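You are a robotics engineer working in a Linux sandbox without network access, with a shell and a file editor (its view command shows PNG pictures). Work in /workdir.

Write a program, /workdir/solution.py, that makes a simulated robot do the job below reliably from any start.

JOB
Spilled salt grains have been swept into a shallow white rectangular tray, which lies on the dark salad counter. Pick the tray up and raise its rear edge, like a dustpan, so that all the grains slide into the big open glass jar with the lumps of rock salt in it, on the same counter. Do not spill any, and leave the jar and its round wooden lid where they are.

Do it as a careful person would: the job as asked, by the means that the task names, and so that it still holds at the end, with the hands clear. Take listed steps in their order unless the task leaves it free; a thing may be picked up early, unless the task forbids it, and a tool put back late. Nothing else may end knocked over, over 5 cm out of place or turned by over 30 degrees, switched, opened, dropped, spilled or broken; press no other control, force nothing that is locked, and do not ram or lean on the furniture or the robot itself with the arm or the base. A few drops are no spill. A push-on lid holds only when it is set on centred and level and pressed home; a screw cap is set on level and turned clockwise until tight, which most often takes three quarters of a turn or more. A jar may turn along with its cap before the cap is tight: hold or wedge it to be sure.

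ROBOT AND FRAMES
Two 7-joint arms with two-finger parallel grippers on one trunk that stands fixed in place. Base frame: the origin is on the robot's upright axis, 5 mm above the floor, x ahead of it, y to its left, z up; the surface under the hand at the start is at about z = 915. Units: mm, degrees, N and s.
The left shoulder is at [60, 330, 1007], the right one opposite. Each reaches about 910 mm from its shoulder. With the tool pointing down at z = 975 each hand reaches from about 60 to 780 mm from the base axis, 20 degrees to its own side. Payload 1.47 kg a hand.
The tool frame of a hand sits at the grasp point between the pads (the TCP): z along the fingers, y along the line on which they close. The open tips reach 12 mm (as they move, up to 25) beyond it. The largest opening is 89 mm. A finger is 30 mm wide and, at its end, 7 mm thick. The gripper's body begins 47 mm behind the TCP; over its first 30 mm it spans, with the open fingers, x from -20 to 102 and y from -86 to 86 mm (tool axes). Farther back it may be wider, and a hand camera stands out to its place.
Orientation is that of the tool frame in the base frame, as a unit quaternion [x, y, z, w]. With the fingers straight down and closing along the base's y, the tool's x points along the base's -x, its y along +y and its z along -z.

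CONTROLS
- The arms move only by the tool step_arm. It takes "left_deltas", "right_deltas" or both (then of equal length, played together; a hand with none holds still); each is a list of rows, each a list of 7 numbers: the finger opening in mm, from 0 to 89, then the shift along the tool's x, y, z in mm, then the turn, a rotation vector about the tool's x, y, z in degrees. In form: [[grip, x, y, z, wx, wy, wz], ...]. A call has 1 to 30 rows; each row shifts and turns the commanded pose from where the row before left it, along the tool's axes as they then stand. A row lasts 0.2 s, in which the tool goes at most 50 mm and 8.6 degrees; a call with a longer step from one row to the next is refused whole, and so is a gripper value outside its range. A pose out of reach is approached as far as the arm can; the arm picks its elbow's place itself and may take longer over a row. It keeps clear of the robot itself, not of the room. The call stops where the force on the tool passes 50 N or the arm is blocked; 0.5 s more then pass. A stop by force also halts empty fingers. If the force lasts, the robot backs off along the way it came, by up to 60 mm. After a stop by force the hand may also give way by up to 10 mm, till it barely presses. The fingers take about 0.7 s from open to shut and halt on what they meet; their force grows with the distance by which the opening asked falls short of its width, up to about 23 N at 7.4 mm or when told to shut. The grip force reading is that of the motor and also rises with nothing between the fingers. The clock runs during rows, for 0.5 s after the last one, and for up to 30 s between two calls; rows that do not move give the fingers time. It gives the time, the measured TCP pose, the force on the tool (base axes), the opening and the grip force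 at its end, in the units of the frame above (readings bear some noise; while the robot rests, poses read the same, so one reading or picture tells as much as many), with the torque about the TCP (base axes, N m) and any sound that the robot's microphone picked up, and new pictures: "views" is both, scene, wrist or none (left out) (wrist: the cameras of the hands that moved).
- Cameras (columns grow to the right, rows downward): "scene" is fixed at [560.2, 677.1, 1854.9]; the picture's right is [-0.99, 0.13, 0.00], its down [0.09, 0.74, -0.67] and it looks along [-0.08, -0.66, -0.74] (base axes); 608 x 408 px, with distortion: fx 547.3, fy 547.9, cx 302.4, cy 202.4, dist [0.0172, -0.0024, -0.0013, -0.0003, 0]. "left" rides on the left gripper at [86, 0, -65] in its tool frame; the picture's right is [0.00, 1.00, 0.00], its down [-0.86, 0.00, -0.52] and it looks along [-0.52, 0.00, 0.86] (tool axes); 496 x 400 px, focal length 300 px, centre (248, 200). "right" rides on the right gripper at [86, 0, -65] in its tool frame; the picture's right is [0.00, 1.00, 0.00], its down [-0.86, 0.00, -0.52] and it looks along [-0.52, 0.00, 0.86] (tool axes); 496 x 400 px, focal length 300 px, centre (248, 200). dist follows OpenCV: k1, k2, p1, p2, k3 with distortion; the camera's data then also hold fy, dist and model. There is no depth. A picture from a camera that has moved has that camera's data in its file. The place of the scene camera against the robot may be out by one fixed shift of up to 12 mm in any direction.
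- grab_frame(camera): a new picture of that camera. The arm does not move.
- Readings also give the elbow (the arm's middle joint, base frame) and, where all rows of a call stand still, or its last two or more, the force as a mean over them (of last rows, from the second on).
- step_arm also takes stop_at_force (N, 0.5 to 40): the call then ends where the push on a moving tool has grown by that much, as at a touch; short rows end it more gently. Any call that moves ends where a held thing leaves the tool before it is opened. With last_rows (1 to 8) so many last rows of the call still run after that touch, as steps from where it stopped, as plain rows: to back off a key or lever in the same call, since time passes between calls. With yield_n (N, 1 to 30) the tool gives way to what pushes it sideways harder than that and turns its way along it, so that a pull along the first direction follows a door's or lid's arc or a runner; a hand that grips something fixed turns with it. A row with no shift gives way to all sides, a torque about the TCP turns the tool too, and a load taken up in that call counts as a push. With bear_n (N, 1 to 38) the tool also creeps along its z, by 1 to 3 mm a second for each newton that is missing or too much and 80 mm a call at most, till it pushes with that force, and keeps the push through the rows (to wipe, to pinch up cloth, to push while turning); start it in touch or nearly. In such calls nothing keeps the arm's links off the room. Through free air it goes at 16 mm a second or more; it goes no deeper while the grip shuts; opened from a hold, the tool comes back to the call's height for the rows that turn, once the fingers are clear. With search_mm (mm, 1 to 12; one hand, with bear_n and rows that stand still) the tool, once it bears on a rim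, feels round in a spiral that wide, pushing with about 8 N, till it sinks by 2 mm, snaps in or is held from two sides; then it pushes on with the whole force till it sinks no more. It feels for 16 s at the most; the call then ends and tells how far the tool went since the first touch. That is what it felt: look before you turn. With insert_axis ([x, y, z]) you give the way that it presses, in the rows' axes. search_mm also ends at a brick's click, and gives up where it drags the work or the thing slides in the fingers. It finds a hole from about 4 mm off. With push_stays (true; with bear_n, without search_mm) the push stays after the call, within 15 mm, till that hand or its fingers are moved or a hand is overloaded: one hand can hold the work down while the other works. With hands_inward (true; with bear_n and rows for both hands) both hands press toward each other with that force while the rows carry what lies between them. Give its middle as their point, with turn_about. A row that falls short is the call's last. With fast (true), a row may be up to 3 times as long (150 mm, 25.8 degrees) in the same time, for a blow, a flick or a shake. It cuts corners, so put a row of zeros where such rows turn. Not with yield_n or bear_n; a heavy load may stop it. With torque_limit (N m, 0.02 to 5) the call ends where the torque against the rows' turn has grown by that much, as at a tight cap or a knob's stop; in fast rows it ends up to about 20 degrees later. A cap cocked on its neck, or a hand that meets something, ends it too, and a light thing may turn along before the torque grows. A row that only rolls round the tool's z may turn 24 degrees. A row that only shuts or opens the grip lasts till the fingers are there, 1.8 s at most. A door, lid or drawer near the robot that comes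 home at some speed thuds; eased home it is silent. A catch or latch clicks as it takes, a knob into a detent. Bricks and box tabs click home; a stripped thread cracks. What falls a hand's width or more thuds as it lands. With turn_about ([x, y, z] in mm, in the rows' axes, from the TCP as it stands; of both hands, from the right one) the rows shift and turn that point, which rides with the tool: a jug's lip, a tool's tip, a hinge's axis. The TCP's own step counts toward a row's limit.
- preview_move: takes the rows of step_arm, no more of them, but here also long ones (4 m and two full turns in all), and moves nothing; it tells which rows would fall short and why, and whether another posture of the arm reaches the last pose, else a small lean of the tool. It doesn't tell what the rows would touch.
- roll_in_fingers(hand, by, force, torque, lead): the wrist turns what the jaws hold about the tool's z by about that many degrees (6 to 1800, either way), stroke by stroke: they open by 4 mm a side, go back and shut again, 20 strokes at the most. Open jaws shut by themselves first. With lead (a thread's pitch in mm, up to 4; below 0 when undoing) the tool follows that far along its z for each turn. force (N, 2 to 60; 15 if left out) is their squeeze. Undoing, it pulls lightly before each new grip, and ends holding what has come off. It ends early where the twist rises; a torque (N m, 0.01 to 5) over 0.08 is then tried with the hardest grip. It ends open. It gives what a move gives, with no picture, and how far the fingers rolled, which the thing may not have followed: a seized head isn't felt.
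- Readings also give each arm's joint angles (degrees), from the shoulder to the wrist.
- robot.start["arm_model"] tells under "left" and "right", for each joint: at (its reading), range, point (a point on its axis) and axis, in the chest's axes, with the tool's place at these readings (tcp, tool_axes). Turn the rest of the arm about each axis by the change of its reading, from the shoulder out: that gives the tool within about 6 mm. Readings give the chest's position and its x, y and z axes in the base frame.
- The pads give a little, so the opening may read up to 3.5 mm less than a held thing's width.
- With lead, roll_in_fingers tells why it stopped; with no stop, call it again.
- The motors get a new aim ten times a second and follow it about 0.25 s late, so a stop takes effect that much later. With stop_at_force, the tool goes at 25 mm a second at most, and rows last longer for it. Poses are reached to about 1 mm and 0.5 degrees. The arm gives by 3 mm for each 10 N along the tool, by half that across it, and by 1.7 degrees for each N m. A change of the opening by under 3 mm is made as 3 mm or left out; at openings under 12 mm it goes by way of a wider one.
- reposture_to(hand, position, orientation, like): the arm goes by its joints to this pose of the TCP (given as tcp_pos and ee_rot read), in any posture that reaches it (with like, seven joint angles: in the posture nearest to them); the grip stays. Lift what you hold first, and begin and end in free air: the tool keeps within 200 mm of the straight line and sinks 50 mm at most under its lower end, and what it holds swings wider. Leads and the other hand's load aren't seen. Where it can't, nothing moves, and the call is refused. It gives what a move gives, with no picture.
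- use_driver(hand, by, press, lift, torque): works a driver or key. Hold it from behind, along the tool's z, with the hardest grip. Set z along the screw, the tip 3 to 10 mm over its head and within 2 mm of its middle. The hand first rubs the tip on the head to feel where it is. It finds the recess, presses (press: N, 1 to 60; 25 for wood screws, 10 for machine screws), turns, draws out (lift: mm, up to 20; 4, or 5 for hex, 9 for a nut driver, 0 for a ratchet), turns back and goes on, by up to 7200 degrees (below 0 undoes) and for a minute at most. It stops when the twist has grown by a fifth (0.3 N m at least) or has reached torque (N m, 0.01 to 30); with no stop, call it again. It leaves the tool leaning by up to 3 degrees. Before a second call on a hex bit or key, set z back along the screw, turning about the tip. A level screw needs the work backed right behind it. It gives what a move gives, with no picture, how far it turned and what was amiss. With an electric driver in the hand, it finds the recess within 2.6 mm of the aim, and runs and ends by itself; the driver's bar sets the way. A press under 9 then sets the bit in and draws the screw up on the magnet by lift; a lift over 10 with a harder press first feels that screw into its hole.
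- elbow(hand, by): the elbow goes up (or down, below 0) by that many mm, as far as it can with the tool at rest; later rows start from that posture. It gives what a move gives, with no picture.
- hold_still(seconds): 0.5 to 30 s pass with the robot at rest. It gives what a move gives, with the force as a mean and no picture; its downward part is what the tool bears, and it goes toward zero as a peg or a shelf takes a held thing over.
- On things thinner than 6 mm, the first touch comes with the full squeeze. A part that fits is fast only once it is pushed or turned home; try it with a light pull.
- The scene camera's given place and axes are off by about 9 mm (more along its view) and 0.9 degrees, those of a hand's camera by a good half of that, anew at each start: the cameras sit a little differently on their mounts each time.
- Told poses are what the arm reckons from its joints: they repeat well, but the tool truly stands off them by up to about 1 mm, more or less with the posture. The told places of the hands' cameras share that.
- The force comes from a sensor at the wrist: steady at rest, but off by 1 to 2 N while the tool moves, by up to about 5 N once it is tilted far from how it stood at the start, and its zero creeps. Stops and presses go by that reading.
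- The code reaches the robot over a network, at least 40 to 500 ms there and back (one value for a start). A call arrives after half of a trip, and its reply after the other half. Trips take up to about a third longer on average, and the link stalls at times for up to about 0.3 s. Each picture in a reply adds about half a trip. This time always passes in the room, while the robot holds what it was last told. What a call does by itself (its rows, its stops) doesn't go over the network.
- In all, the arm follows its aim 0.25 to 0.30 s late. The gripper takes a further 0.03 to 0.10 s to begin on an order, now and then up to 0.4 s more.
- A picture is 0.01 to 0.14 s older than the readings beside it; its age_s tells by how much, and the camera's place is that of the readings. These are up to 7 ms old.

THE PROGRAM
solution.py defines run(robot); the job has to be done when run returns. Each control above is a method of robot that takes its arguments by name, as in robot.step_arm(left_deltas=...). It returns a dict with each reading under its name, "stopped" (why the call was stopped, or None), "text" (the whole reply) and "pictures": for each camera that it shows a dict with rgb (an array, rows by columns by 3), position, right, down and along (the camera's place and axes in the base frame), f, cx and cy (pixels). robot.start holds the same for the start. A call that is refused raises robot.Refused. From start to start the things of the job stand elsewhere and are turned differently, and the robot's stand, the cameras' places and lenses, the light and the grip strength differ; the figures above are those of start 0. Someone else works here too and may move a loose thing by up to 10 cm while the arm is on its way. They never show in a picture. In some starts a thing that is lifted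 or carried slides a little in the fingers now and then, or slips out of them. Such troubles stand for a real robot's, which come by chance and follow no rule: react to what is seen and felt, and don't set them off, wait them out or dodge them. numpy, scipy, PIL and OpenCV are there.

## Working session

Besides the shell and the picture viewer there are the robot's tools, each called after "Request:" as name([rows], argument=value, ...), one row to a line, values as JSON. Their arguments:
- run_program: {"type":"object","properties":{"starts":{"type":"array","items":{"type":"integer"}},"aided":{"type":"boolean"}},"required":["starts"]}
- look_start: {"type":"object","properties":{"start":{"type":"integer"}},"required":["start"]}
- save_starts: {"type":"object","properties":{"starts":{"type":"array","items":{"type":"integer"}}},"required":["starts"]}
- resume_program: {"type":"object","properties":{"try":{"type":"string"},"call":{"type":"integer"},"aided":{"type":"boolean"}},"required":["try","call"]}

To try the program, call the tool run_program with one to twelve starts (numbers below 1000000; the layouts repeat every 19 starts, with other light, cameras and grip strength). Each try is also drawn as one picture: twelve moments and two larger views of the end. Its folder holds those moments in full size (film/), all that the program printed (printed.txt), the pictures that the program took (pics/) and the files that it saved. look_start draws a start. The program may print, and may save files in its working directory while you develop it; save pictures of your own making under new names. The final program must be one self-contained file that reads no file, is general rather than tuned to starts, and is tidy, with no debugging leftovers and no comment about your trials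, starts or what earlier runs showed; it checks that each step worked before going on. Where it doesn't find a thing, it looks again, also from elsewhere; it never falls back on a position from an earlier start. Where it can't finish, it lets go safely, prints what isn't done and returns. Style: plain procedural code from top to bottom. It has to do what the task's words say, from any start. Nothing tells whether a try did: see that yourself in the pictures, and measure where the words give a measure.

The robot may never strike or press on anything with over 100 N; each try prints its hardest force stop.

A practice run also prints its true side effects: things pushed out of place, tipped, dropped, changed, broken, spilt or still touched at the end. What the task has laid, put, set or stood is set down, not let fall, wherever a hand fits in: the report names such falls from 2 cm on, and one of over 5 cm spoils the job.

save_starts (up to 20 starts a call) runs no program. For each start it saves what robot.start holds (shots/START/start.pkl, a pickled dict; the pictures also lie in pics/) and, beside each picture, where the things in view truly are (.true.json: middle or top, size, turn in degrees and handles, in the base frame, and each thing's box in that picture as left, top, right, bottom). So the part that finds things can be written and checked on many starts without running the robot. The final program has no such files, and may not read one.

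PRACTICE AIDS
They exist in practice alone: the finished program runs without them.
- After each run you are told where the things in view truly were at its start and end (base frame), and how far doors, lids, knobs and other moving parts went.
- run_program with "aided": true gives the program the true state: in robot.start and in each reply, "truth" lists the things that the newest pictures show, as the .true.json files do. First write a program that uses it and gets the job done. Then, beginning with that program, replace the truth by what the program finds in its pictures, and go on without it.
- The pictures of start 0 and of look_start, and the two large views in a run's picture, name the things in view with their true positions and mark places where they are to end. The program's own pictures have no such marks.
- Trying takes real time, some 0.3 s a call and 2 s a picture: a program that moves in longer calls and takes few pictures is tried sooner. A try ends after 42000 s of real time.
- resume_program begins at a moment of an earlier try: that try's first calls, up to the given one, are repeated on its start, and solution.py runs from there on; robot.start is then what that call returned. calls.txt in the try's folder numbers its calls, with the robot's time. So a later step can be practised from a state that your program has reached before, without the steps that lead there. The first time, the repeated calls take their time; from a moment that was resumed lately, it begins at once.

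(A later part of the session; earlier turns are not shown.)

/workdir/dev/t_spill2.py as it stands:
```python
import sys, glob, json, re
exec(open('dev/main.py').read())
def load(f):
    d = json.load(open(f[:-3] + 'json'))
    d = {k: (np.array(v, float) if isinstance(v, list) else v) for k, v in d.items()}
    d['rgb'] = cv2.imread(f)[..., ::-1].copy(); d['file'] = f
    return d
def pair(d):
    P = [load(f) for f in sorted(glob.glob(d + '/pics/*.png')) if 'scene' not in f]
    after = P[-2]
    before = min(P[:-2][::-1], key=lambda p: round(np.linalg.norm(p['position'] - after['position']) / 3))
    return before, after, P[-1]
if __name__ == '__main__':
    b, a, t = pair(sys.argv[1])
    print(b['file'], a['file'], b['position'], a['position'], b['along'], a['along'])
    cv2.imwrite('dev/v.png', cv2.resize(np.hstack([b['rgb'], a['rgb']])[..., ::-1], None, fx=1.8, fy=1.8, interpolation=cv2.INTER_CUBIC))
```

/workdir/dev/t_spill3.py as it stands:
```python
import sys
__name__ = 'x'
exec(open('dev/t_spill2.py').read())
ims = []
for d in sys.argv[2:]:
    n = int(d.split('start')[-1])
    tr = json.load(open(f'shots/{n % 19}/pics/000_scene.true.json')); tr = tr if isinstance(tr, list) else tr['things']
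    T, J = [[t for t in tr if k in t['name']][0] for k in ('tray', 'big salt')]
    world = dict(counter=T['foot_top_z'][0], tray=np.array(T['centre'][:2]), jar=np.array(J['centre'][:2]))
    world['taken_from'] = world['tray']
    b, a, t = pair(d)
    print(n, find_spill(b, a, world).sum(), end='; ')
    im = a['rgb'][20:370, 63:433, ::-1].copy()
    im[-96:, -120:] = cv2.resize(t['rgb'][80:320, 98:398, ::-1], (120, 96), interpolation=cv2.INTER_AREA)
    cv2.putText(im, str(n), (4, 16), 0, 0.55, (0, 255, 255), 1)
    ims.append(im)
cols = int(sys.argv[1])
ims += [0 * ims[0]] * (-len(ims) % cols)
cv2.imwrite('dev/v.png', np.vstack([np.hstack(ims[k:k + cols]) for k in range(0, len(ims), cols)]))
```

```bash
cd /workdir && wc solution.py && sed -n 1,420p solution.py
```

```text
  863  5682 42652 solution.py
"""Empty the tray of salt grains into the glass jar, and set the tray back on the counter.

One hand pinches a wall of the tray, carries it over the jar and raises its rear until the grains have run out
over the opposite corner. The other hand stays out of the way and lends its camera to watch the jar and the tray.
Lengths are in mm and angles in degrees (joint angles in radians); a pose is a position p and a rotation matrix R.
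"""
import functools
import itertools

import cv2
import numpy as np
from scipy.optimize import least_squares
from scipy.spatial.transform import Rotation as Rot

UP = np.array([0.0, 0.0, 1.0])

# The part of the counter that is searched, and its height until that has been measured.
AREA_CENTRE = np.array([650.0, 0.0])
AREA_HALF = (400, 480)
NOMINAL_COUNTER = 915.0

# The tray. Its frame lies in the middle of its rim, with x along its length.
WALL_HALF = np.array([110.0, 85.0])
RIM_HALF = np.array([113.5, 88.5])
RIM_CORNER = 22.0
FLOOR_HALF = (94, 70)
TRAY_HEIGHT = 28.0
WALL_LEAN = np.radians(13.0)
TRAY_POINTS = np.array([[x * RIM_HALF[0], y * RIM_HALF[1], z] for x in np.linspace(-1, 1, 5)
                        for y in np.linspace(-1, 1, 5) for z in (0, -TRAY_HEIGHT)])

# The jar. Its glass hardly shows, so it is found by the lumps of rock salt on its bottom.
JAR_RADIUS = 88.0
JAR_HEIGHT = 175.0
LUMP_RING = 52.0
LUMP_RADIUS = 21.5
LUMP_HEIGHT = 35.0

# The hand, in the tool's frame: shut finger tips, camera, and balls (x, y, z, radius) that enclose its body.
TIP = 24.5
FINGER_HALF = 15.0
CAMERA = np.array([86.0, 0.0, -65.0])
CAMERA_AXES = np.array([[0, 1, 0], [-0.855, 0, -0.518], [-0.518, 0, 0.855]]).T
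HAND_BALLS = np.array([[0, 0, -260, 55], [0, 0, -190, 52], [0, 0, -130, 52], [0, 0, -90, 42], [86, 0, -75, 28],
                       [60, 0, -110, 35], [0, 45, -65, 28], [0, -45, -65, 28]], float)

# The moves.
TRAVEL_HEIGHT = 280.0
OPEN, AJAR, SHUT, WIDE = 44, 14, 0, 89
BITE = 24.0
LIFT = 60.0
CARRY_STEPS = 12
CARRY_TILT, FIRST_TILT, FULL_TILT = -15.0, 15.0, 120.0
SAG = 45.0
ATTEMPTS = 10
JAR_LOST = 'the jar is not seen in its place'
TRAY_LOST = 'the tray slipped out of the fingers'
TRAY_TURNED = 'the tray has turned in the fingers'


# ---------------------------------------------------------------- geometry

def turn(axis, degrees):
    K, angle = np.cross(np.eye(3), axis), np.radians(np.asarray(degrees))[..., None, None]
    return np.eye(3) + np.sin(angle) * K + (1 - np.cos(angle)) * (K @ K)


def apply(R, v):
    return np.einsum('...ij,...j->...i', R, v)


def unit(v):
    return v / np.linalg.norm(v, axis=-1, keepdims=True)


def circle(count):
    angle = (np.arange(count) + 0.5) * 2 * np.pi / count
    return np.stack([np.cos(angle), np.sin(angle), 0 * angle], 1)


def grid(centre, z, half, step, yaw=0.0):
    x, y = np.meshgrid(np.arange(-half[0], half[0] + 0.1, step), np.arange(-half[1], half[1] + 0.1, step))
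    return np.stack([x, y, 0 * x], -1) @ turn(UP, yaw).T + np.append(centre, z)


# ---------------------------------------------------------------- seeing

def project(picture, points):
    d = points - picture['position']
    depth = np.maximum(d @ picture['along'], 1e-3)
    x, y = d @ picture['right'] / depth, d @ picture['down'] / depth
    k1, k2, p1, p2, k3 = picture.get('dist', np.zeros(5))
    r2 = np.minimum(x * x + y * y, 1.5)
    gain = 1 + k1 * r2 + k2 * r2 ** 2 + k3 * r2 ** 3
    u = picture['cx'] + picture['f'] * (x * gain + 2 * p1 * x * y + p2 * (r2 + 2 * x * x))
    v = picture['cy'] + picture.get('fy', picture['f']) * (y * gain + p1 * (r2 + 2 * y * y) + 2 * p2 * x * y)
    return np.clip(np.stack([u, v], -1) - 0.5, -1e4, 1e4)


def remount(picture, mount):
    """The picture with its camera shifted by mount[:3] and turned by mount[3:], in the camera's own axes."""
    axes = np.array([picture['right'], picture['down'], picture['along']]).T
    right, down, along = (axes @ Rot.from_rotvec(np.radians(mount[3:])).as_matrix()).T
    return dict(picture, position=picture['position'] + axes @ mount[:3], right=right, down=down, along=along)


def grey(picture):
    return picture['rgb'].astype(np.float32) @ np.float32([0.2, 0.4, 0.4]) + 12


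def brightness(picture, points):
    """What the picture shows at a grid of points; NaN outside the picture."""
    return cv2.remap(grey(picture), np.float32(project(picture, points)), None, cv2.INTER_LINEAR, borderValue=np.nan)


def best_match(picture, centre, z, half, outlines):
    """Where, on the level plane at z, one of the outlines best encloses something bright: score, place, index."""
    step = 2.5
    size = int(max(np.abs(points).max() for points, _ in outlines) / step) + 2
    plane = grid(centre, z, np.array(half) + size * step, step)
    slope = np.nan_to_num(np.gradient(cv2.GaussianBlur(np.log(brightness(picture, plane)), (0, 0), 1.4), step))
    slope = np.float32(slope / (np.hypot(*slope) + 0.015))
    best = (-1, centre, 0)
    for k, (points, normals) in enumerate(outlines):
        columns, rows = np.round(points[:, :2].T / step).astype(int) + size
        kernel = np.zeros((2, 2 * size + 1, 2 * size + 1), np.float32)
        kernel[:, rows, columns] = -normals[:, 1::-1].T / len(points)
        score = sum(cv2.matchTemplate(slope[i], kernel[i], cv2.TM_CCORR) for i in (0, 1))
        _, top, _, (column, row) = cv2.minMaxLoc(score)
        if top > best[0]:
            best = (top, plane[row + size, column + size, :2], k)
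    return best


def rim_outline(yaw, scale):
    """Points on the outer edge of the tray's rim, from its middle, and their outward normals."""
    straight = np.append(RIM_HALF - RIM_CORNER, 0)
    normals = [circle(24)]
    points = [np.sign(normals[0]) * straight + RIM_CORNER * normals[0]]
    for axis, sign in itertools.product((0, 1), (1, -1)):
        along = np.linspace(-1, 1, int(straight[1 - axis] / 2.5))[:, None] * straight * np.eye(3)[1 - axis]
        normals.append(0 * along + sign * np.eye(3)[axis])
        points.append(along + normals[-1] * RIM_HALF[axis])
    return scale * np.vstack(points) @ turn(UP, yaw).T, np.vstack(normals) @ turn(UP, yaw).T


def fit_rim(picture, z, centre, yaw, scale):
    """Draw the rim's outline, on the level plane at z, onto the nearest edges of the picture."""
    for reach in (8, 5, 3, 3):
        offsets = np.arange(-reach - 1, reach + 1.1, 0.25)
        spokes, normals = rim_outline(yaw, scale)
        profile = brightness(picture, (np.append(centre, z) + spokes)[:, None] + offsets[:, None] * normals[:, None])
        inner, outer = profile[:, :-8], profile[:, 8:]
        fall = np.nan_to_num(inner - outer)
        peak = np.maximum(fall - 0.7 * fall.max(1, keepdims=True), 0)
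        shift = peak @ offsets[4:-4] / (peak.sum(1) + 1e-9)
        sharp = (inner > 1.1 * outer).any(1)
        A = np.column_stack([normals[:, :2], np.cross(spokes, normals)[:, 2], (spokes * normals).sum(1)])
        change = np.zeros(4)
        for spread in (reach, reach / 2, 1.5, 1, 1):
            weight = sharp / (1 + ((shift - A @ change) / spread) ** 2) ** 2
            change = np.linalg.solve(A.T * weight @ A + np.diag([0.01, 0.01, 100, 100]), A.T * weight @ shift)
        centre, yaw, scale = centre + change[:2], yaw + np.degrees(change[2]), scale * (1 + change[3])
    return centre, yaw, scale


def find_tray(picture, near, half, world):
    """The tray's place, yaw and apparent scale, or None."""
    z = world['counter'] + TRAY_HEIGHT
    shapes = list(itertools.product(world['yaw'] + np.arange(-90, 90, 3.0), (0.96, 1.0, 1.04, 1.08)))
    score, place, k = best_match(picture, near, z, half, [rim_outline(*shape) for shape in shapes])
    if score > 0.55:
        place, yaw, scale = fit_rim(picture, z, place, *shapes[k])
        return dict(score=score, place=place, yaw=yaw, scale=scale, picture=picture)


def tray_in_place(picture, world):
    """Whether as much of the rim as the picture shows fits best where the tray is thought to be."""
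    z = world['counter'] + TRAY_HEIGHT
    here = best_match(picture, world['tray'], z, (5, 5), [rim_outline(world['yaw'] + a, 1) for a in (-2, 0, 2)])[0]
    around = best_match(picture, world['tray'], z, (120, 120),
                        [rim_outline(world['yaw'] + a, 1) for a in range(-90, 90, 4)])[0]
    return here > 0.75 * around


def edge_fit(picture, points, tangents):
    """How well each outline (outline, point, xyz) lies on the picture's edges, with play for the camera's error.
    Directions in the picture are squared complex numbers, so that an edge counts whichever side is the brighter."""
    down, right = np.gradient(cv2.GaussianBlur(np.log(grey(picture)), (0, 0), 0.8))
    edges = (right + 1j * down) ** 2
    edges = np.pad(edges / (np.abs(edges) + 0.0025), 1)
    pixels = project(picture, points)
    across = -(unit(project(picture, points + tangents) - pixels + 1e-9) @ [1, -1j]) ** 2
    best = np.zeros(len(points))
    for shift in itertools.product(np.linspace(-0.036, 0.036, 25) * picture['f'], repeat=2):
        u, v = np.moveaxis(np.clip(pixels + shift + 1.5, 0, np.array(edges.shape[::-1]) - 1).astype(int), -1, 0)
        best = np.maximum(best, (edges[v, u] * across).real.mean(1))
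    return best


def sign_of_turning(pictures, pose, plan, world):
    """By how much the pictures fit a tray that has turned far in the fingers better than one that sits as taken."""
    p, R = pose
    rim, normals = rim_outline(world['yaw'], 1)
    pads = np.array([0, 0, TIP - BITE / 2])
    taken = (np.append(world['tray'], world['counter'] + TRAY_HEIGHT) + rim - plan['p']) @ plan['R'] - pads
    turns = np.vstack([turn(axis, np.arange(-60, 61, 2)) for axis in np.eye(3)[:2]])[:, None]
    turned, tangents = apply(turns, taken), apply(turns, np.cross(UP, normals) @ plan['R'])
    fit = sum(edge_fit(picture, p + (pads + turned) @ R.T, tangents @ R.T) for picture in pictures.values())
    far = np.linalg.norm(turned - taken, axis=2).max(1) > SAG + 10
    return fit[far].max() - fit[~far].max()


def speckle(picture, points):
    """How much brighter than its close neighbours each point of a grid shows."""
    level = np.log(brightness(picture, points))
    level = np.nan_to_num(level, nan=np.nanmedian(level))
    return level - cv2.medianBlur(level, 5)


def find_grains(picture, world):
    """The specks on the tray's floor, as a mask whose columns run along the tray's x."""
    return np.abs(speckle(picture, grid(world['tray'], world['counter'] + 3, FLOOR_HALF, 1.5, world['yaw']))) > 0.08


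def find_spill(before, after, world):
    """The specks that have come onto the counter round the jar between two pictures from the same place.
    What shows through the jar is left out, since its glass mirrors the grains inside."""
    points = grid(world['jar'], world['counter'], (220, 220), 1.5)
    in_the_open = jar_gap(np.linspace(points, after['position'], 25), world).min(0) > 8
    off_the_tray = np.linalg.norm(points[..., None, :2] - [world['taken_from'], world['tray']], axis=-1).min(-1) > 170
    bare = cv2.dilate(speckle(before, points), np.ones((5, 5))) < 0.1
    return in_the_open & off_the_tray & bare & (speckle(after, points) > 0.2)


def clutter(picture, points):
    """How many points of a grid show an edge or a speck, or lie outside the picture."""
    level = np.log(brightness(picture, points))
    return level.size - np.sum(np.abs(level - cv2.GaussianBlur(level, (0, 0), 3)) < 0.15)


def lump_outline(ray, yaw):
    """The outline that the lumps, five round a sixth, cast along the ray on a level plane."""
    lumps = np.vstack([LUMP_RING * circle(5) @ turn(UP, yaw).T, np.zeros(3)])
    ahead = unit(ray - ray[2] * UP + 1e-6)
    squash = np.eye(3) + (abs(ray[2]) - 1) * np.outer(ahead, ahead)
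    normals = np.tile(circle(20), (6, 1))
    points = np.repeat(lumps @ squash, 20, 0) + LUMP_RADIUS * normals
    free = (np.linalg.norm(points[:, None] - lumps @ squash, axis=2) < LUMP_RADIUS + 3).sum(1) == 1
    return points[free] @ np.linalg.inv(squash), unit(normals[free] @ squash)


def find_jar(picture, near, half, world, least=0.43):
    """The jar's place, or None."""
    z = world['counter'] + LUMP_HEIGHT
    ray = unit(np.append(near, z) - picture['position'])
    score, place, _ = best_match(picture, near, z, half, [lump_outline(ray, yaw) for yaw in range(0, 72, 6)])
    if score > least:
        return dict(score=score, place=place, picture=picture)


def fit_mount(sights, z):
    """From sights of the tray from different sides: how the camera sits on its mount, how high the rim is,
    and the worst miss in pixels."""
    def corners(centre, yaw, scale):
        return centre + scale * (np.sign(circle(4)) * np.append(RIM_HALF, 0)) @ turn(UP, yaw).T

    def misses(x):
        model = corners(x[6:9], x[9], 1 + x[10] / 100)
        return np.ravel([project(remount(s['picture'], x[:6]), model) for s in sights]) - seen

    seen = np.ravel([project(s['picture'], corners(np.append(s['place'], z), s['yaw'], s['scale'])) for s in sights])
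    likely = np.array([4, 4, 4, 0.5, 0.5, 0.5, 100, 100, 100, 100, 0.5])
    guess = np.array([0, 0, 0, 0, 0, 0, *sights[0]['place'], z, sights[0]['yaw'], 0])
    x = guess + least_squares(lambda x: np.append(misses(guess + x), x / likely), 0 * guess).x
    return x[:6], x[8], np.abs(misses(x)).max()


# ---------------------------------------------------------------- the arms' kinematics

def make_arm(start, hand):
    model = start['arm_model'][hand]
    chest, origin = np.array(start['chest axes']).T, np.array(start['chest position'])
    axis = unit(np.array(model['axis']) @ chest.T)
    low, high = np.radians(model['range']).T
    arm = dict(hand=hand, side=1 if hand == 'left' else -1, at=np.radians(model['at']), low=low, high=high, axis=axis,
               point=np.array(model['point']) @ chest.T + origin, tcp=chest @ model['tcp'] + origin,
               R=Rot.from_matrix(chest @ np.array(model['tool_axes']).T).as_matrix(),
               mount=np.zeros(6), measured=False, faults=[], grip=WIDE)
    note(arm, start)
    return arm


def note(arm, reply):
    hand = arm['hand']
    arm['pose'] = np.array(reply[hand + '_tcp_pos'], float), Rot.from_quat(reply[hand + '_ee_rot']).as_matrix()
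    arm['width'] = reply[hand + '_grip_width']
    return reply


def forward(arm, q):
    """For each of the postures q: the tool's pose, and a point and the direction of each joint's axis."""
    R, shift, points, axes = np.tile(np.eye(3), (len(q), 1, 1)), np.zeros((len(q), 3)), [], []
    for k in range(7):
        points.append(R @ arm['point'][k] + shift)
        axes.append(R @ arm['axis'][k])
        R = R @ turn(arm['axis'][k], np.degrees(q[:, k] - arm['at'][k]))
        shift = points[-1] - R @ arm['point'][k]
    return R @ arm['tcp'] + shift, R @ arm['R'], np.stack(points, 1), np.stack(axes, 1)


def solve(arm, q, p, R, rounds):
    """The postures that the least joint motion leads to from q toward the poses, their miss and their joints' axes."""
    for k in range(rounds + 1):
        p_now, R_now, points, axes = forward(arm, q)
        error = np.hstack([(p - p_now) / 300, Rot.from_matrix(R @ R_now.transpose(0, 2, 1)).as_rotvec()])
        if k == rounds:
            return q, 300 * np.linalg.norm(error, axis=1), points, axes
        J = np.concatenate([np.cross(axes, p_now[:, None] - points) / 300, axes], 2)
        step = (J @ np.linalg.solve(J.transpose(0, 2, 1) @ J + 3e-4 * np.eye(6), error[..., None]))[..., 0]
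        q = q + step / np.maximum(1, np.abs(step).max(1, keepdims=True) / 0.3)


def stretch(arm, p, R):
    """The least distance from shoulder to wrist that the poses need."""
    v = p - 247 * R[..., 2] - arm['point'][0]
    along = (v * R[..., 2]).sum(-1)
    return np.hypot(along, np.sqrt(np.maximum((v * v).sum(-1) - along ** 2, 0)) - 76)


def within_reach(arm, p, R):
    """The point p, drawn level toward the shoulder as far as need be."""
    points = p + np.arange(0, 300, 5)[:, None] * unit((arm['point'][0] - p) * (1 - UP))
    return points[np.argmax(stretch(arm, points, R) < 625)]


# ---------------------------------------------------------------- clearances

def box_gap(*outside):
    outside = np.stack(np.broadcast_arrays(*outside))
    return np.linalg.norm(np.maximum(outside, 0), axis=0) + np.minimum(outside.max(0), 0)


def jar_gap(points, world):
    beside = np.linalg.norm(points[..., :2] - world['jar'], axis=-1) - JAR_RADIUS
    return box_gap(beside, points[..., 2] - world['counter'] - JAR_HEIGHT)


def fittings_gap(points, world):
    """The distance from the zones, on both sides of the work area, where the shelf or the dispenser may stand."""
    x, y, z = points[..., 0], np.abs(points[..., 1]), points[..., 2] - world['counter']
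    return np.minimum(box_gap(200 - x, 430 - y, z - 190), box_gap(330 - x, 600 - y, z - 480))


def room_gap(arm, points, world):
    """The distance from jar, fittings and counter, and from the robot's mast, other shoulder and parked hand."""
    x, y, z = points[..., 0], -arm['side'] * points[..., 1], points[..., 2] - world['counter']
    return np.min([jar_gap(points, world), fittings_gap(points, world), z - 30,
                   np.hypot(x + 30, y) - 45, np.hypot(x - 60, y - 330) - 100, box_gap(x - 380, 420 - y)], 0)


def hand_gap(arm, p, R, world):
    balls = p[..., None, :] + apply(R[..., None, :, :], HAND_BALLS[:, :3])
    return np.minimum((room_gap(arm, balls, world) - HAND_BALLS[:, 3]).min(-1), jar_gap(p, world) - 35)


def link_gap(arm, points, axes, world):
    elbow, wrist = points[:, 3], points[:, 5]
    balls = [elbow + f * (wrist - elbow) + s * 70 * axes[:, 3] for f in (0, 0.3) for s in (-1, 1)]
    balls += [elbow + 0.65 * (wrist - elbow)] + [wrist + s * 45 * axes[:, 5] for s in (-1, 1)]
    return room_gap(arm, np.stack(balls, 1), world).min(1) - 60


# ---------------------------------------------------------------- planning

def ramp(value, good, bad):
    """A cost: 0 on the good side, 1 at bad, and steeply more beyond."""
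    x = np.maximum((value - good) / (bad - good), 0)
    return x ** 2 + 20 * np.maximum(x - 1, 0)


def posture_cost(arm, q, miss, points, axes, world):
    play, elbow = np.degrees(np.minimum(q - arm['low'], arm['high'] - q).min(1)), np.degrees(q[:, 3])
    return (ramp(play, 30, 6) + ramp(elbow, 65, 35) + ramp(elbow, 135, 160)
            + ramp(link_gap(arm, points, axes, world), 60, 0) + ramp(miss, 1, 4))


def postures(arm, p, R, world):
    """An elbow-up posture for each pose, and its cost."""
    toward = p - 247 * R[..., 2] - arm['point'][0]
    best, cost = np.zeros((len(p), 7)), np.full(len(p), np.inf)
    for roll in (-120, 0, 120):
        q = np.tile(np.radians([0, 20, 0, 80, 0, 70, roll]), (len(p), 1))
        q[:, 0] = np.arctan2(toward[:, 1], toward[:, 0]) * np.sign(arm['axis'][0, 2])
        q, miss, points, axes = solve(arm, q, p, R, 25)
        q = (q + np.pi) % (2 * np.pi) - np.pi
        c = posture_cost(arm, q, miss, points, axes, world) + 0.3 * q[:, 2] ** 2 + 0.05 * q[:, 4] ** 2
        best[c < cost], cost = q[c < cost], np.minimum(c, cost)
    return best, cost + ramp(hand_gap(arm, p, R, world), 40, 5)


def path_cost(arm, q, p, R, world):
    """Follow paths (path, step, ...) from the postures q, and give the cost of each one's worst step."""
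    worst = np.zeros(len(q))
    for k in range(p.shape[1]):
        before = q
        q, miss, points, axes = solve(arm, q, p[:, k], R[:, k], 3)
        jump = np.degrees(np.abs(q - before).max(1))
        worst = np.maximum(worst, posture_cost(arm, q, miss, points, axes, world) + ramp(jump, 18, 40))
    return worst


def aimed(eye, target, top):
    """Tool poses that put the camera at eye, looking at the target, with its picture's top toward top."""
    along = unit(target - eye)
    right = unit(np.cross(along, top))
    R = Rot.from_matrix(np.stack([right, np.cross(along, right), along], -1) @ CAMERA_AXES.T).as_matrix()
    return eye - R @ CAMERA, R
```

```bash
cd /workdir && sed -n 420,863p solution.py
```

```text
def viewpoints(arm, place, world):
    """Poses and postures that show a place on the counter: the best first, then ever the one most unlike the others."""
    target = np.append(place, world['counter'] + TRAY_HEIGHT)
    eye = np.repeat(grid(place, 0, (300, 300), 75).reshape(-1, 3), 8, 0) + (world['counter'] + TRAVEL_HEIGHT + 100) * UP
    p, R = aimed(eye, target, np.tile(circle(8), (len(eye) // 8, 1)))
    q, cost = postures(arm, p, R, world)
    cost += ramp(-R[:, 2, 2], 0.8, 0.5) + ramp(np.abs(p[:, 1]), 380, 480)
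    aside = np.linalg.norm(eye[:, :2] - place, axis=1)
    looks = np.hstack([R.reshape(-1, 9), (eye - target) / 150])
    chosen = [np.argmin(cost + aside / 200)]
    for _ in range(4):
        unlike = np.linalg.norm(looks[:, None] - looks[chosen], axis=2).min(1)
        chosen.append(np.argmin(cost + ramp(aside, 170, 300) - unlike))
    return [(p[k], R[k], q[k]) for k in chosen if cost[k] < 4]


def wall_grasps():
    """Pinches of the tray's walls, in the tray's frame. A slanted finger covers less of the wall, and so costs more."""
    grasps = []
    for out, place, slant, flip in itertools.product(([1, 0], [-1, 0], [0, 1], [0, -1]), (-0.5, 0, 0.5),
                                                     (-40, -28, -15, 0, 15, 28, 40), (1, -1)):
        out = np.append(out, 0.0)
        along = np.cross(UP, out)
        rise = np.cos(WALL_LEAN) * UP + np.sin(WALL_LEAN) * out
        a = np.radians(slant)
        z, y = -np.cos(a) * rise - np.sin(a) * along, flip * np.cross(along, rise)
        rim = out * (np.abs(out[:2]) @ WALL_HALF - 2) + along * place * (np.abs(along[:2]) @ WALL_HALF)
        tip = rim - rise * (BITE - FINGER_HALF * abs(np.sin(a)))
        grasps.append(dict(p=tip - TIP * z, R=np.stack([np.cross(y, z), y, z], 1), rim=rim[:2], out=out[:2],
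                           along=along[:2], cost=0.6 * abs(place) + (slant / 40) ** 2))
    return grasps


def pour_poses(world, aim, corner, yaws, tilts):
    """Poses (yaw, tilt) of the tray as it tips over that corner. The corner stays above the jar's mouth, and is off
    its middle by aim when the grains run out."""
    R = turn(UP, yaws)[:, None] @ turn(np.cross(UP, unit(np.append(corner, 0))), tilts)
    height = JAR_HEIGHT + np.interp(tilts, [15, 45, 75, 100], [95, 55, 22, 12])
    aside = np.interp(tilts, [15, 75], [2, 1])[:, None] * aim
    lip = np.append(world['jar'], world['counter']) + height[:, None] * UP + aside
    return lip - R @ np.append(corner * (WALL_HALF - 4), 0), R


def carry_poses(world, aim, corner, swings, rise, tilt):
    """Poses (swing, step) of the tray from above its place to the pour. It gains its height over the first part,
    rise, of the way; a rise below 0 means that it does so before it sets off. A tilt below 0 holds its front up
    on the way, so that a jolt throws the grains inward."""
    s = np.linspace(0, 1, CARRY_STEPS + 1)
    start = np.append(world['tray'], world['counter'] + TRAY_HEIGHT + LIFT)
    end = pour_poses(world, aim, corner, world['yaw'] + swings, np.array([FIRST_TILT]))[0]
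    c = start + np.interp(s, [max(-rise, 0), 1], [0, 1])[:, None] * (end - start)
    tilts = np.interp(s, [0, 0.17, 0.7, 1], [0, tilt, tilt, FIRST_TILT])
    dip = np.linalg.norm(WALL_HALF) * np.sin(np.radians(np.maximum(-tilts, 0)))
    c[..., 2] = start[2] + np.minimum(s / abs(rise), 1) * (end[..., 2] + dip - start[2])
    return c, turn(UP, world['yaw'] + swings[:, None] * s) @ turn(np.cross(UP, unit(np.append(corner, 0))), tilts)


def tray_routes(world, aim):
    """Ways for the tray to go to the jar and tip: its centres, its rotations, the corner it tips over, the cost."""
    swings, tilts = np.arange(-160.0, 161, 16), np.linspace(FIRST_TILT, FULL_TILT, 11)[1:]
    routes = []
    for corner, rise, tilt in itertools.product(np.sign(circle(4)[:, :2]), (-0.3, 0.3, 0.6), (CARRY_TILT, 0)):
        carry = carry_poses(world, aim, corner, swings, rise, tilt)
        pour = pour_poses(world, aim, corner, world['yaw'] + swings, tilts)
        c, R = (np.concatenate(part, 1) for part in zip(carry, pour))
        points = c[..., None, :] + apply(R[..., None, :, :], TRAY_POINTS)
        from_shoulders = np.hypot(points[..., 0] - 60, np.abs(points[..., 1]) - 330).min((1, 2))
        from_fittings = fittings_gap(points, world).min(2)
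        length = np.linalg.norm(c[:, CARRY_STEPS, :2] - c[:, 0, :2], axis=1)
        cost = (ramp(jar_gap(points[:, :CARRY_STEPS + 1] - SAG * UP, world).min((1, 2)), 22, 10)
                + ramp(from_shoulders, 220, 130)
                + ramp(from_fittings.min(1) - np.minimum(from_fittings[:, 0] + 15, 0), 20, -30)
                + length / 500 + 0.3 * (swings / 120) ** 2 + (corner[0] != world['heap']) + 0.8 * (tilt == 0))
        routes.append((c, R, np.tile(corner, (len(swings), 1)), cost))
    return [np.concatenate(column) for column in zip(*routes)]


def plan_pour(arm, world, aim):
    """The cheapest pinch and route for this arm: the tool's pose and posture at the pinch and its path from there.
    A pinch in line with the pouring corner is preferred, as that corner then stays put if the tray turns in it."""
    route_c, route_R, corners, route_cost = tray_routes(world, aim)
    grasps = wall_grasps()
    heading = turn(UP, world['yaw'])
    p = np.append(world['tray'], world['counter'] + TRAY_HEIGHT) + np.array([heading @ g['p'] for g in grasps])
    R = np.array([heading @ g['R'] for g in grasps])
    q, grasp_cost = postures(arm, p, R, world)
    options = []
    for i in np.flatnonzero(grasp_cost < 5):
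        g = grasps[i]
        usable = (route_cost < 6) & (corners @ g['out'] < 0)
        path_p, path_R = route_c[usable] + route_R[usable] @ g['p'], route_R[usable] @ g['R']
        lever = (corners[usable] * WALL_HALF - g['rim']) @ g['along']
        cost = (route_cost[usable] + g['cost'] + grasp_cost[i] + (lever / 185) ** 2 + 4 * arm['faults'].count(i)
                + ramp(hand_gap(arm, path_p, path_R, world).min(1), 40, 5))
        guess = cost + ramp(stretch(arm, path_p, path_R).max(1), 590, 642)
        options += [(guess[k], cost[k], i, path_p[k], path_R[k]) for k in np.argsort(guess)[:40] if guess[k] < 12]
    if not options:
        return dict(cost=np.inf)
    _, cost, grasp, path_p, path_R = (np.array(column) for column in zip(*sorted(options, key=lambda o: o[0])[:1500]))
    cost += path_cost(arm, q[grasp], path_p, path_R, world)
    k = np.argmin(cost)
    i = grasp[k]
    return dict(cost=cost[k], grasp=i, p=p[i], R=R[i], q=q[i], path=list(zip(path_p[k], path_R[k])))


def best_plan(arm, world):
    """A plan that aims at the middle of the jar's mouth or, if that is hard to reach, at its near side."""
    plan = plan_pour(arm, world, np.zeros(3))
    if plan['cost'] > 6.5:
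        near = plan_pour(arm, world, 25 * unit(np.append(arm['point'][0, :2] - world['jar'], 0)))
        if near['cost'] < plan['cost'] - 1.5:
            return dict(near, cost=near['cost'] + 1.5)
    return plan


def shift_to_bare_spot(arm, p, R, q, tried, world):
    """A level shift that takes the tray, pinched at (p, R), to bare counter away from the places tried, or None."""
    shifts = grid([0, 0], 0, (270, 270), 30).reshape(-1, 3)
    places = world['tray'] + shifts[:, :2]
    ways = np.linspace(0 * shifts, shifts, 7, axis=1)[:, 1:]
    tray = np.append(world['tray'], world['counter'] + TRAY_HEIGHT) + TRAY_POINTS @ turn(UP, world['yaw']).T
    points, path_R = ways[:, :, None] + tray, np.tile(R, (*ways.shape[:2], 1, 1))
    patches = (grid(place, world['counter'], RIM_HALF + 15, 2, world['yaw']) for place in places)
    cost = (np.array([min(clutter(picture, patch) for picture in world['pictures']) for patch in patches]) / 100
            + ramp(np.minimum(jar_gap(points, world), fittings_gap(points, world)).min((1, 2)), 50, 15)
            + ramp(hand_gap(arm, p + ways, path_R, world).min(1), 40, 5)
            + path_cost(arm, np.tile(q, (len(ways), 1)), p + ways, path_R, world)
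            + ramp(np.linalg.norm(places[:, None] - tried, axis=2).min(1), 200, 90)
            + np.linalg.norm(places - AREA_CENTRE, axis=1) / 200 + ramp(np.abs(places - AREA_CENTRE)[:, 0], 70, 125))
    if cost.min() < 8:
        return shifts[np.argmin(cost)]


# ---------------------------------------------------------------- moving

def rows_along(pose, path, grip, mm, degrees):
    rows = []
    for (p0, R0), (p1, R1) in zip([pose, *path], path):
        w = Rot.from_matrix(R0.T @ R1).as_rotvec()
        count = int(max(np.linalg.norm(p1 - p0) / mm, np.degrees(np.linalg.norm(w)) / degrees)) + 1
        for k in range(count):
            R = R0 @ Rot.from_rotvec(w * k / count).as_matrix()
            rows.append([grip, *(R.T @ (p1 - p0) / count).tolist(), *np.degrees(w / count).tolist()])
    return rows


def go(robot, arm, path, grip, mm=30, degrees=6, **options):
    """Move the tool straight from pose to pose, by at most so much in a row. Tells whether it got there."""
    arm['grip'] = grip
    rows = rows_along(arm['pose'], path, grip, mm, degrees)
    for k in range(0, len(rows), 30):
        if note(arm, robot.step_arm(**{arm['hand'] + '_deltas': rows[k:k + 30]}, **options))['stopped']:
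            return False
    return np.linalg.norm(arm['pose'][0] - path[-1][0]) < 6


def can_follow(robot, arm, path):
    rows = rows_along(arm['pose'], path, OPEN, 1000, 180)
    return 'every row is in reach' in robot.preview_move(**{arm['hand'] + '_deltas': rows})['text']


def travel(robot, arm, p, R, q):
    """Move by the joints, in free air. Tells whether the tool got there."""
    try:
        reply = robot.reposture_to(hand=arm['hand'], position=p.tolist(), like=np.degrees(q).tolist(),
                                   orientation=Rot.from_matrix(R).as_quat().tolist())
    except robot.Refused:
        return False
    return not note(arm, reply)['stopped']


def set_grip(robot, arm, grip):
    arm['grip'] = grip
    note(arm, robot.step_arm(**{arm['hand'] + '_deltas': [[grip, 0, 0, 0, 0, 0, 0]] * 2}))


def holds_wall(arm):
    return arm['grip'] == SHUT and arm['width'] > 1.2


def way_out(arm, p, R, world):
    """Poses that lead from a pinch at (p, R) back along the fingers and up to the travel height."""
    near = p - 50 * R[:, 2]
    hover = within_reach(arm, near - 60 * R[:, 2] + 50 * UP, R)
    high = within_reach(arm, np.append(hover[:2], max(hover[2], world['counter'] + TRAVEL_HEIGHT)), R)
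    return [(near, R), (hover, R), (high, R)]


def park(robot, arm, world):
    """Take the arm out to its own side, with its camera on the jar."""
    eye = np.array([[210, arm['side'] * 620, world['counter'] + 425]])
    p, R = aimed(eye, np.append(world['jar'], world['counter'] + 95), -UP)
    return travel(robot, arm, p[0], R[0], postures(arm, p, R, world)[0][0])


# ---------------------------------------------------------------- looking

def snap(robot, camera):
    return robot.grab_frame(camera=camera)['pictures'][camera]


def hand_picture(robot, arm):
    return remount(snap(robot, arm['hand']), arm['mount'])


def look_at(robot, arm, find, place, world):
    """Look for a thing round a place, and from another side if it doesn't show."""
    for view in viewpoints(arm, place, world)[:3]:
        sight = travel(robot, arm, *view) and find(hand_picture(robot, arm), place, (180, 180), world)
        if sight:
            return dict(sight, view=view)


def seek(robot, arm, find, place, world):
    """A close sight of a thing: at its place, else where the scene camera now has it, else anywhere on the counter."""
    sight = look_at(robot, arm, find, place, world)
    if not sight:
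        hint = find(snap(robot, 'scene'), AREA_CENTRE, AREA_HALF, world)
        sweep = grid(AREA_CENTRE, 0, (200, 300), 200).reshape(-1, 3)[:, :2]
        for place in ([hint['place']] if hint else []) + list(sweep):
            sight = look_at(robot, arm, find, place, world)
            if sight:
                break
    if sight and np.linalg.norm(sight['place'] - place) > 60:
        return look_at(robot, arm, find, sight['place'], world)
    return sight


def measure_mount(robot, arm, world):
    """Look at the tray from several sides, to learn how the hand's camera sits and how high the counter is."""
    sights = [travel(robot, arm, *view) and find_tray(snap(robot, arm['hand']), world['tray'], (130, 130), world)
              for view in viewpoints(arm, world['tray'], world)[::-1]]
    sights = [sight for sight in sights if sight]
    if len(sights) >= 3:
        mount, rim, miss = fit_mount(sights, world['counter'] + TRAY_HEIGHT)
        if miss < 5.5:
            arm.update(mount=mount, measured=True)
            world['counter'] = rim - TRAY_HEIGHT


def watch(robot, watcher):
    return {camera: snap(robot, camera) for camera in ('scene', watcher['hand'])}


def all_at_rest(robot, arm):
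    """Whether nothing moves in front of the hand's camera."""
    levels = [cv2.GaussianBlur(np.log(grey(snap(robot, arm['hand']))), (0, 0), 2) for _ in range(3)]
    change = np.diff(levels, axis=0)
    return np.sum(np.abs(change - np.median(change, axis=(1, 2), keepdims=True)) > 0.25) < 300


def jar_in_place(pictures, world):
    """False if the watching cameras that see the jar all have it elsewhere than before."""
    sights = {camera: find_jar(pictures[camera], world['jar'], (110, 110), world, least=0.33) for camera in pictures}
    now, before = {camera: sight['place'] for camera, sight in sights.items() if sight}, world['jar_seen']
    shifts = [np.linalg.norm(now[camera] - before[camera]) for camera in now if camera in before]
    world['jar_seen'] = {**now, **before}
    return world['false_alarms'] > 1 or min(shifts, default=0) < 12


# ---------------------------------------------------------------- the job

def approach(robot, arm, watcher, plan, world):
    """Bring the open fingers down astride the tray's wall. Gives None, or what went wrong."""
    p, R = plan['p'], plan['R']
    near, hover, high = way_out(arm, p, R, world)
    q = plan['q'][None]
    for point, _ in (near, hover, high):
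        q = solve(arm, q, point[None], R[None], 8)[0]
    if not (travel(robot, arm, *high, q[0]) and go(robot, arm, [hover], OPEN)):
        return 'the arm did not get to the tray'
    if not can_follow(robot, arm, [near, (p, R), *plan['path']]):
        return 'the pour would be out of reach'
    if not jar_in_place(watch(robot, watcher), world):
        return JAR_LOST
    if not (tray_in_place(hand_picture(robot, arm), world) and go(robot, arm, [near], OPEN, mm=20)
            and tray_in_place(hand_picture(robot, arm), world)):
        return 'the tray is not seen in its place'
    if not go(robot, arm, [(p - 9 * R[:, 2], R)], OPEN, mm=5, stop_at_force=5):
        return 'the fingers met something on their way down'


def pinch(robot, arm, plan):
    """Take the wall as deep as the counter allows. Gives None, or what went wrong."""
    p, R = plan['p'], plan['R']
    set_grip(robot, arm, AJAR)
    go(robot, arm, [(p + 2 * R[:, 2], R)], AJAR, mm=1.5, stop_at_force=3)
    go(robot, arm, [(arm['pose'][0] - 2 * R[:, 2], R)], AJAR)
    set_grip(robot, arm, SHUT)
    if not holds_wall(arm) or arm['width'] > 8 or np.linalg.norm(arm['pose'][0] - p) > 7:
        return 'the fingers did not get hold of the wall'


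def carry_and_pour(robot, arm, watcher, plan, world):
    """Lift the tray, carry it over the jar and tip it, with checks on the way. Gives None, or what went wrong."""
    path, half, over, tipped = plan['path'], CARRY_STEPS // 2, CARRY_STEPS + 1, CARRY_STEPS + 4
    legs = [(path[:1], 10, 4), (path[1:half], 20, 4), (path[half:over], 20, 4), (path[over:tipped], 30, 2)]
    for leg, mm, degrees in legs:
        if not (go(robot, arm, leg, SHUT, mm, degrees) and holds_wall(arm)):
            return 'the arm did not get to the jar' if holds_wall(arm) else TRAY_LOST
        pictures = watch(robot, watcher)
        world['pictures'] = list(pictures.values())
        if world['regrasps'] < 3 and sign_of_turning(pictures, arm['pose'], plan, world) > 0.25:
            world['regrasps'] += 1
            return TRAY_TURNED
        if not jar_in_place(pictures, world):
            return JAR_LOST
    if not (go(robot, arm, path[tipped:], SHUT, degrees=1) and holds_wall(arm)):
        return 'the tray was not tipped all the way' if holds_wall(arm) else TRAY_LOST
    note(arm, robot.hold_still(seconds=1.5))


def carry_back(robot, arm, plan, mm):
    """Retrace the path to above the tray's place, higher over the jar where the arm can."""
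    path = [(plan['p'], plan['R']), *plan['path']]
    for higher in (40, 20, 0):
        p, R = arm['pose']
        k = np.argmin([np.linalg.norm(p - p1) + 100 * np.linalg.norm(R - R1) for p1, R1 in path])
        if k == 0 or not holds_wall(arm):
            break
        back = [(path[i][0] + higher * min(i / CARRY_STEPS, 1) * UP, path[i][1]) for i in range(k, 0, -1)]
        if (higher == 0 or can_follow(robot, arm, back)) and go(robot, arm, back, SHUT, mm):
            break


def set_down(robot, arm, plan, world):
    """Lower the tray until it lies flat, and loosen the fingers. If it rocks, as on stray grains, try another spot."""
    p, R, tried = plan['p'], plan['R'], []
    while holds_wall(arm):
        go(robot, arm, [(p - 3 * UP, R)], SHUT, mm=3, stop_at_force=15)
        if not holds_wall(arm):
            break
        set_grip(robot, arm, AJAR)
        tried.append(world['tray'])
        if len(tried) == 3 or all_at_rest(robot, arm):
            return
        print('The tray rocks where it was set down.')
        set_grip(robot, arm, SHUT)
        shift = shift_to_bare_spot(arm, p, R, plan['q'], tried, world)
        if shift is None:
            return
        go(robot, arm, [(p + LIFT * UP, R), (p + LIFT * UP + shift, R)], SHUT, mm=15)
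        p, world['tray'] = p + shift, world['tray'] + shift[:2]
    print('On the way back,', TRAY_LOST)


def let_go(robot, arm, world):
    """Open the fingers and take the hand up and away."""
    p, R = arm['pose']
    if p[2] < world['counter'] + TRAY_HEIGHT + 45:
        if arm['width'] < AJAR:
            set_grip(robot, arm, AJAR)
        go(robot, arm, [(p - 9 * R[:, 2], R)], max(AJAR, round(arm['width'])), mm=5)
        set_grip(robot, arm, OPEN)
        go(robot, arm, way_out(arm, p, R, world), OPEN)
    elif p[2] < world['counter'] + TRAVEL_HEIGHT - 10:
        go(robot, arm, [(within_reach(arm, np.append(p[:2], world['counter'] + TRAVEL_HEIGHT), R), R)], OPEN)
    set_grip(robot, arm, WIDE)


def inspect_jar(robot, arm, before, world):
    """Look at the jar again as before the pour. Gives None, or what is amiss."""
    now = travel(robot, arm, *before['view']) and find_jar(hand_picture(robot, arm), world['jar'], (180, 180), world)
    if not now or np.linalg.norm(now['place'] - world['jar']) > 20:
        return JAR_LOST
    if find_spill(before['picture'], now['picture'], world).sum() > 60:
        return 'some grains lie on the counter beside the jar'


def empty_tray(robot, arm, watcher, world):
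    """Look, pick up, pour and put back until the tray is seen to be empty. Gives None, or what went wrong last."""
    problem, flaw, pours = None, None, 0
    for attempt in range(ATTEMPTS + 1):
        if not park(robot, watcher, world):
            return 'the spare arm could not be moved out of the way'
        sight = seek(robot, arm, find_tray, world['tray'], world)
        if sight and not arm['measured']:
            world.update(tray=sight['place'], yaw=sight['yaw'])
            measure_mount(robot, arm, world)
            sight = seek(robot, arm, find_tray, world['tray'], world)
        if not sight:
            return 'the tray was not found'
        world.update(tray=sight['place'], yaw=sight['yaw'])

        grains = find_grains(sight['picture'], world)
        if pours and grains.sum() < 15:
            return flaw if all_at_rest(robot, arm) else 'the tray does not lie still'
        if 'taken_from' in world and grains.sum() < 15:
            return 'the tray is empty, but the grains may have missed the jar: ' + problem
        if attempt == ATTEMPTS or pours == 3:
            return problem or 'some grains are left in the tray'
        world['heap'] = 1 if grains[:, grains.shape[1] // 2:].sum() > grains.sum() / 2 else -1

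        sight = seek(robot, arm, find_jar, world['jar'], world)
        if not sight:
            return 'the jar was not found'
        if problem == JAR_LOST and np.linalg.norm(sight['place'] - world['jar']) < 10:
            world['false_alarms'] += 1
        world.update(jar=sight['place'], jar_seen={})
        jar_in_place(watch(robot, watcher), world)

        plan = best_plan(arm, world)
        if plan['cost'] > 3 and best_plan(watcher, world)['cost'] < plan['cost'] - 1.5:
            arm, watcher = watcher, arm
            continue
        if plan['cost'] > 15:
            return 'neither arm can take the tray to the jar'

        problem = approach(robot, arm, watcher, plan, world) or pinch(robot, arm, plan)
        if problem:
            arm['faults'].append(plan['grasp'])
        else:
            world['taken_from'] = world['tray']
            problem = carry_and_pour(robot, arm, watcher, plan, world)
        if holds_wall(arm):
            carry_back(robot, arm, plan, mm=10 if problem else 30)
            set_down(robot, arm, plan, world)
        let_go(robot, arm, world)
        if problem:
            print('Starting over:', problem)
        else:
            pours += 1
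            flaw = flaw or inspect_jar(robot, arm, sight, world)


def first_look(start):
    """Rough places of the tray and the jar, where the search with a hand's camera will begin."""
    world = dict(counter=NOMINAL_COUNTER, tray=AREA_CENTRE - [0, 150], jar=AREA_CENTRE + [0, 150], yaw=0.0, heap=0,
                 false_alarms=0, regrasps=0, pictures=list(start['pictures'].values()))
    for thing, find in (('tray', find_tray), ('jar', functools.partial(find_jar, least=0.25))):
        sights = [find(picture, AREA_CENTRE, AREA_HALF, world) for picture in start['pictures'].values()]
        if any(sights):
            sight = max(filter(None, sights), key=lambda sight: sight['score'])
            world.update({thing: sight['place'], 'yaw': sight.get('yaw', world['yaw'])})
    return world


def run(robot):
    world = first_look(robot.start)
    arms = [make_arm(robot.start, hand) for hand in ('left', 'right')]
    arm, watcher = sorted(arms, key=lambda arm: best_plan(arm, world)['cost'])
    problem = empty_tray(robot, arm, watcher, world)
    print('Not done: ' + problem if problem else 'The grains are in the jar, and the empty tray lies on the counter.')
```

```bash
cd /workdir && for d in runs/050_*; do echo $d; ls $d/pics/*.png | xargs -n1 basename | tail -9 | tr '\n' ' '; echo; cat $d/printed.txt; done
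```

```text
runs/050_start3810
055_left.png 071_right.png 072_right.png 073_right.png 080_right.png 084_right.png 085_right.png 086_right.png 087_right.png 
The grains are in the jar, and the empty tray lies on the counter.
runs/050_start3811
052_right.png 067_left.png 068_left.png 069_left.png 076_left.png 080_left.png 081_left.png 082_left.png 083_left.png 
The grains are in the jar, and the empty tray lies on the counter.
runs/050_start3812
055_right.png 072_left.png 073_left.png 074_left.png 081_left.png 085_left.png 086_left.png 087_left.png 088_left.png 
The grains are in the jar, and the empty tray lies on the counter.
runs/050_start3813
053_right.png 068_left.png 069_left.png 070_left.png 077_left.png 081_left.png 082_left.png 083_left.png 084_left.png 
The grains are in the jar, and the empty tray lies on the counter.
runs/050_start3814
109_left.png 122_right.png 123_right.png 124_right.png 131_right.png 134_right.png 135_right.png 136_right.png 137_right.png 
Starting over: the tray slipped out of the fingers
Starting over: the tray slipped out of the fingers
The grains are in the jar, and the empty tray lies on the counter.
runs/050_start3815
055_left.png 071_right.png 072_right.png 073_right.png 082_right.png 085_right.png 086_right.png 087_right.png 088_right.png 
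The grains are in the jar, and the empty tray lies on the counter.
runs/050_start3816
140_left.png 152_right.png 153_right.png 154_right.png 161_right.png 165_right.png 166_right.png 167_right.png 168_right.png 
Starting over: the tray slipped out of the fingers
Starting over: the tray slipped out of the fingers
Starting over: the tray slipped out of the fingers
The grains are in the jar, and the empty tray lies on the counter.
runs/050_start3817
053_left.png 068_right.png 069_right.png 070_right.png 077_right.png 081_right.png 082_right.png 083_right.png 084_right.png 
The grains are in the jar, and the empty tray lies on the counter.
runs/050_start3818
052_right.png 068_left.png 069_left.png 070_left.png 077_left.png 081_left.png 082_left.png 083_left.png 084_left.png 
The grains are in the jar, and the empty tray lies on the counter.
runs/050_start3819
054_right.png 069_left.png 070_left.png 071_left.png 078_left.png 082_left.png 083_left.png 084_left.png 085_left.png 
The grains are in the jar, and the empty tray lies on the counter.
```

```bash
cd /workdir && python3 - <<'E'
s=open('dev/t_spill2.py').read()
s=s.replace("after = P[-2]","after = P[-5]").replace("P[:-2][::-1]","P[:-5][::-1]")
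open('dev/t_spill2.py','w').write(s)
E
python3 dev/t_spill3.py 4 runs/050_*
```

```text
3810 0; 3811 0; 3812 1; 3813 0; 3814 0; 3815 0; 3816 15; 3817 1; 3818 0; 3819 0; 
```

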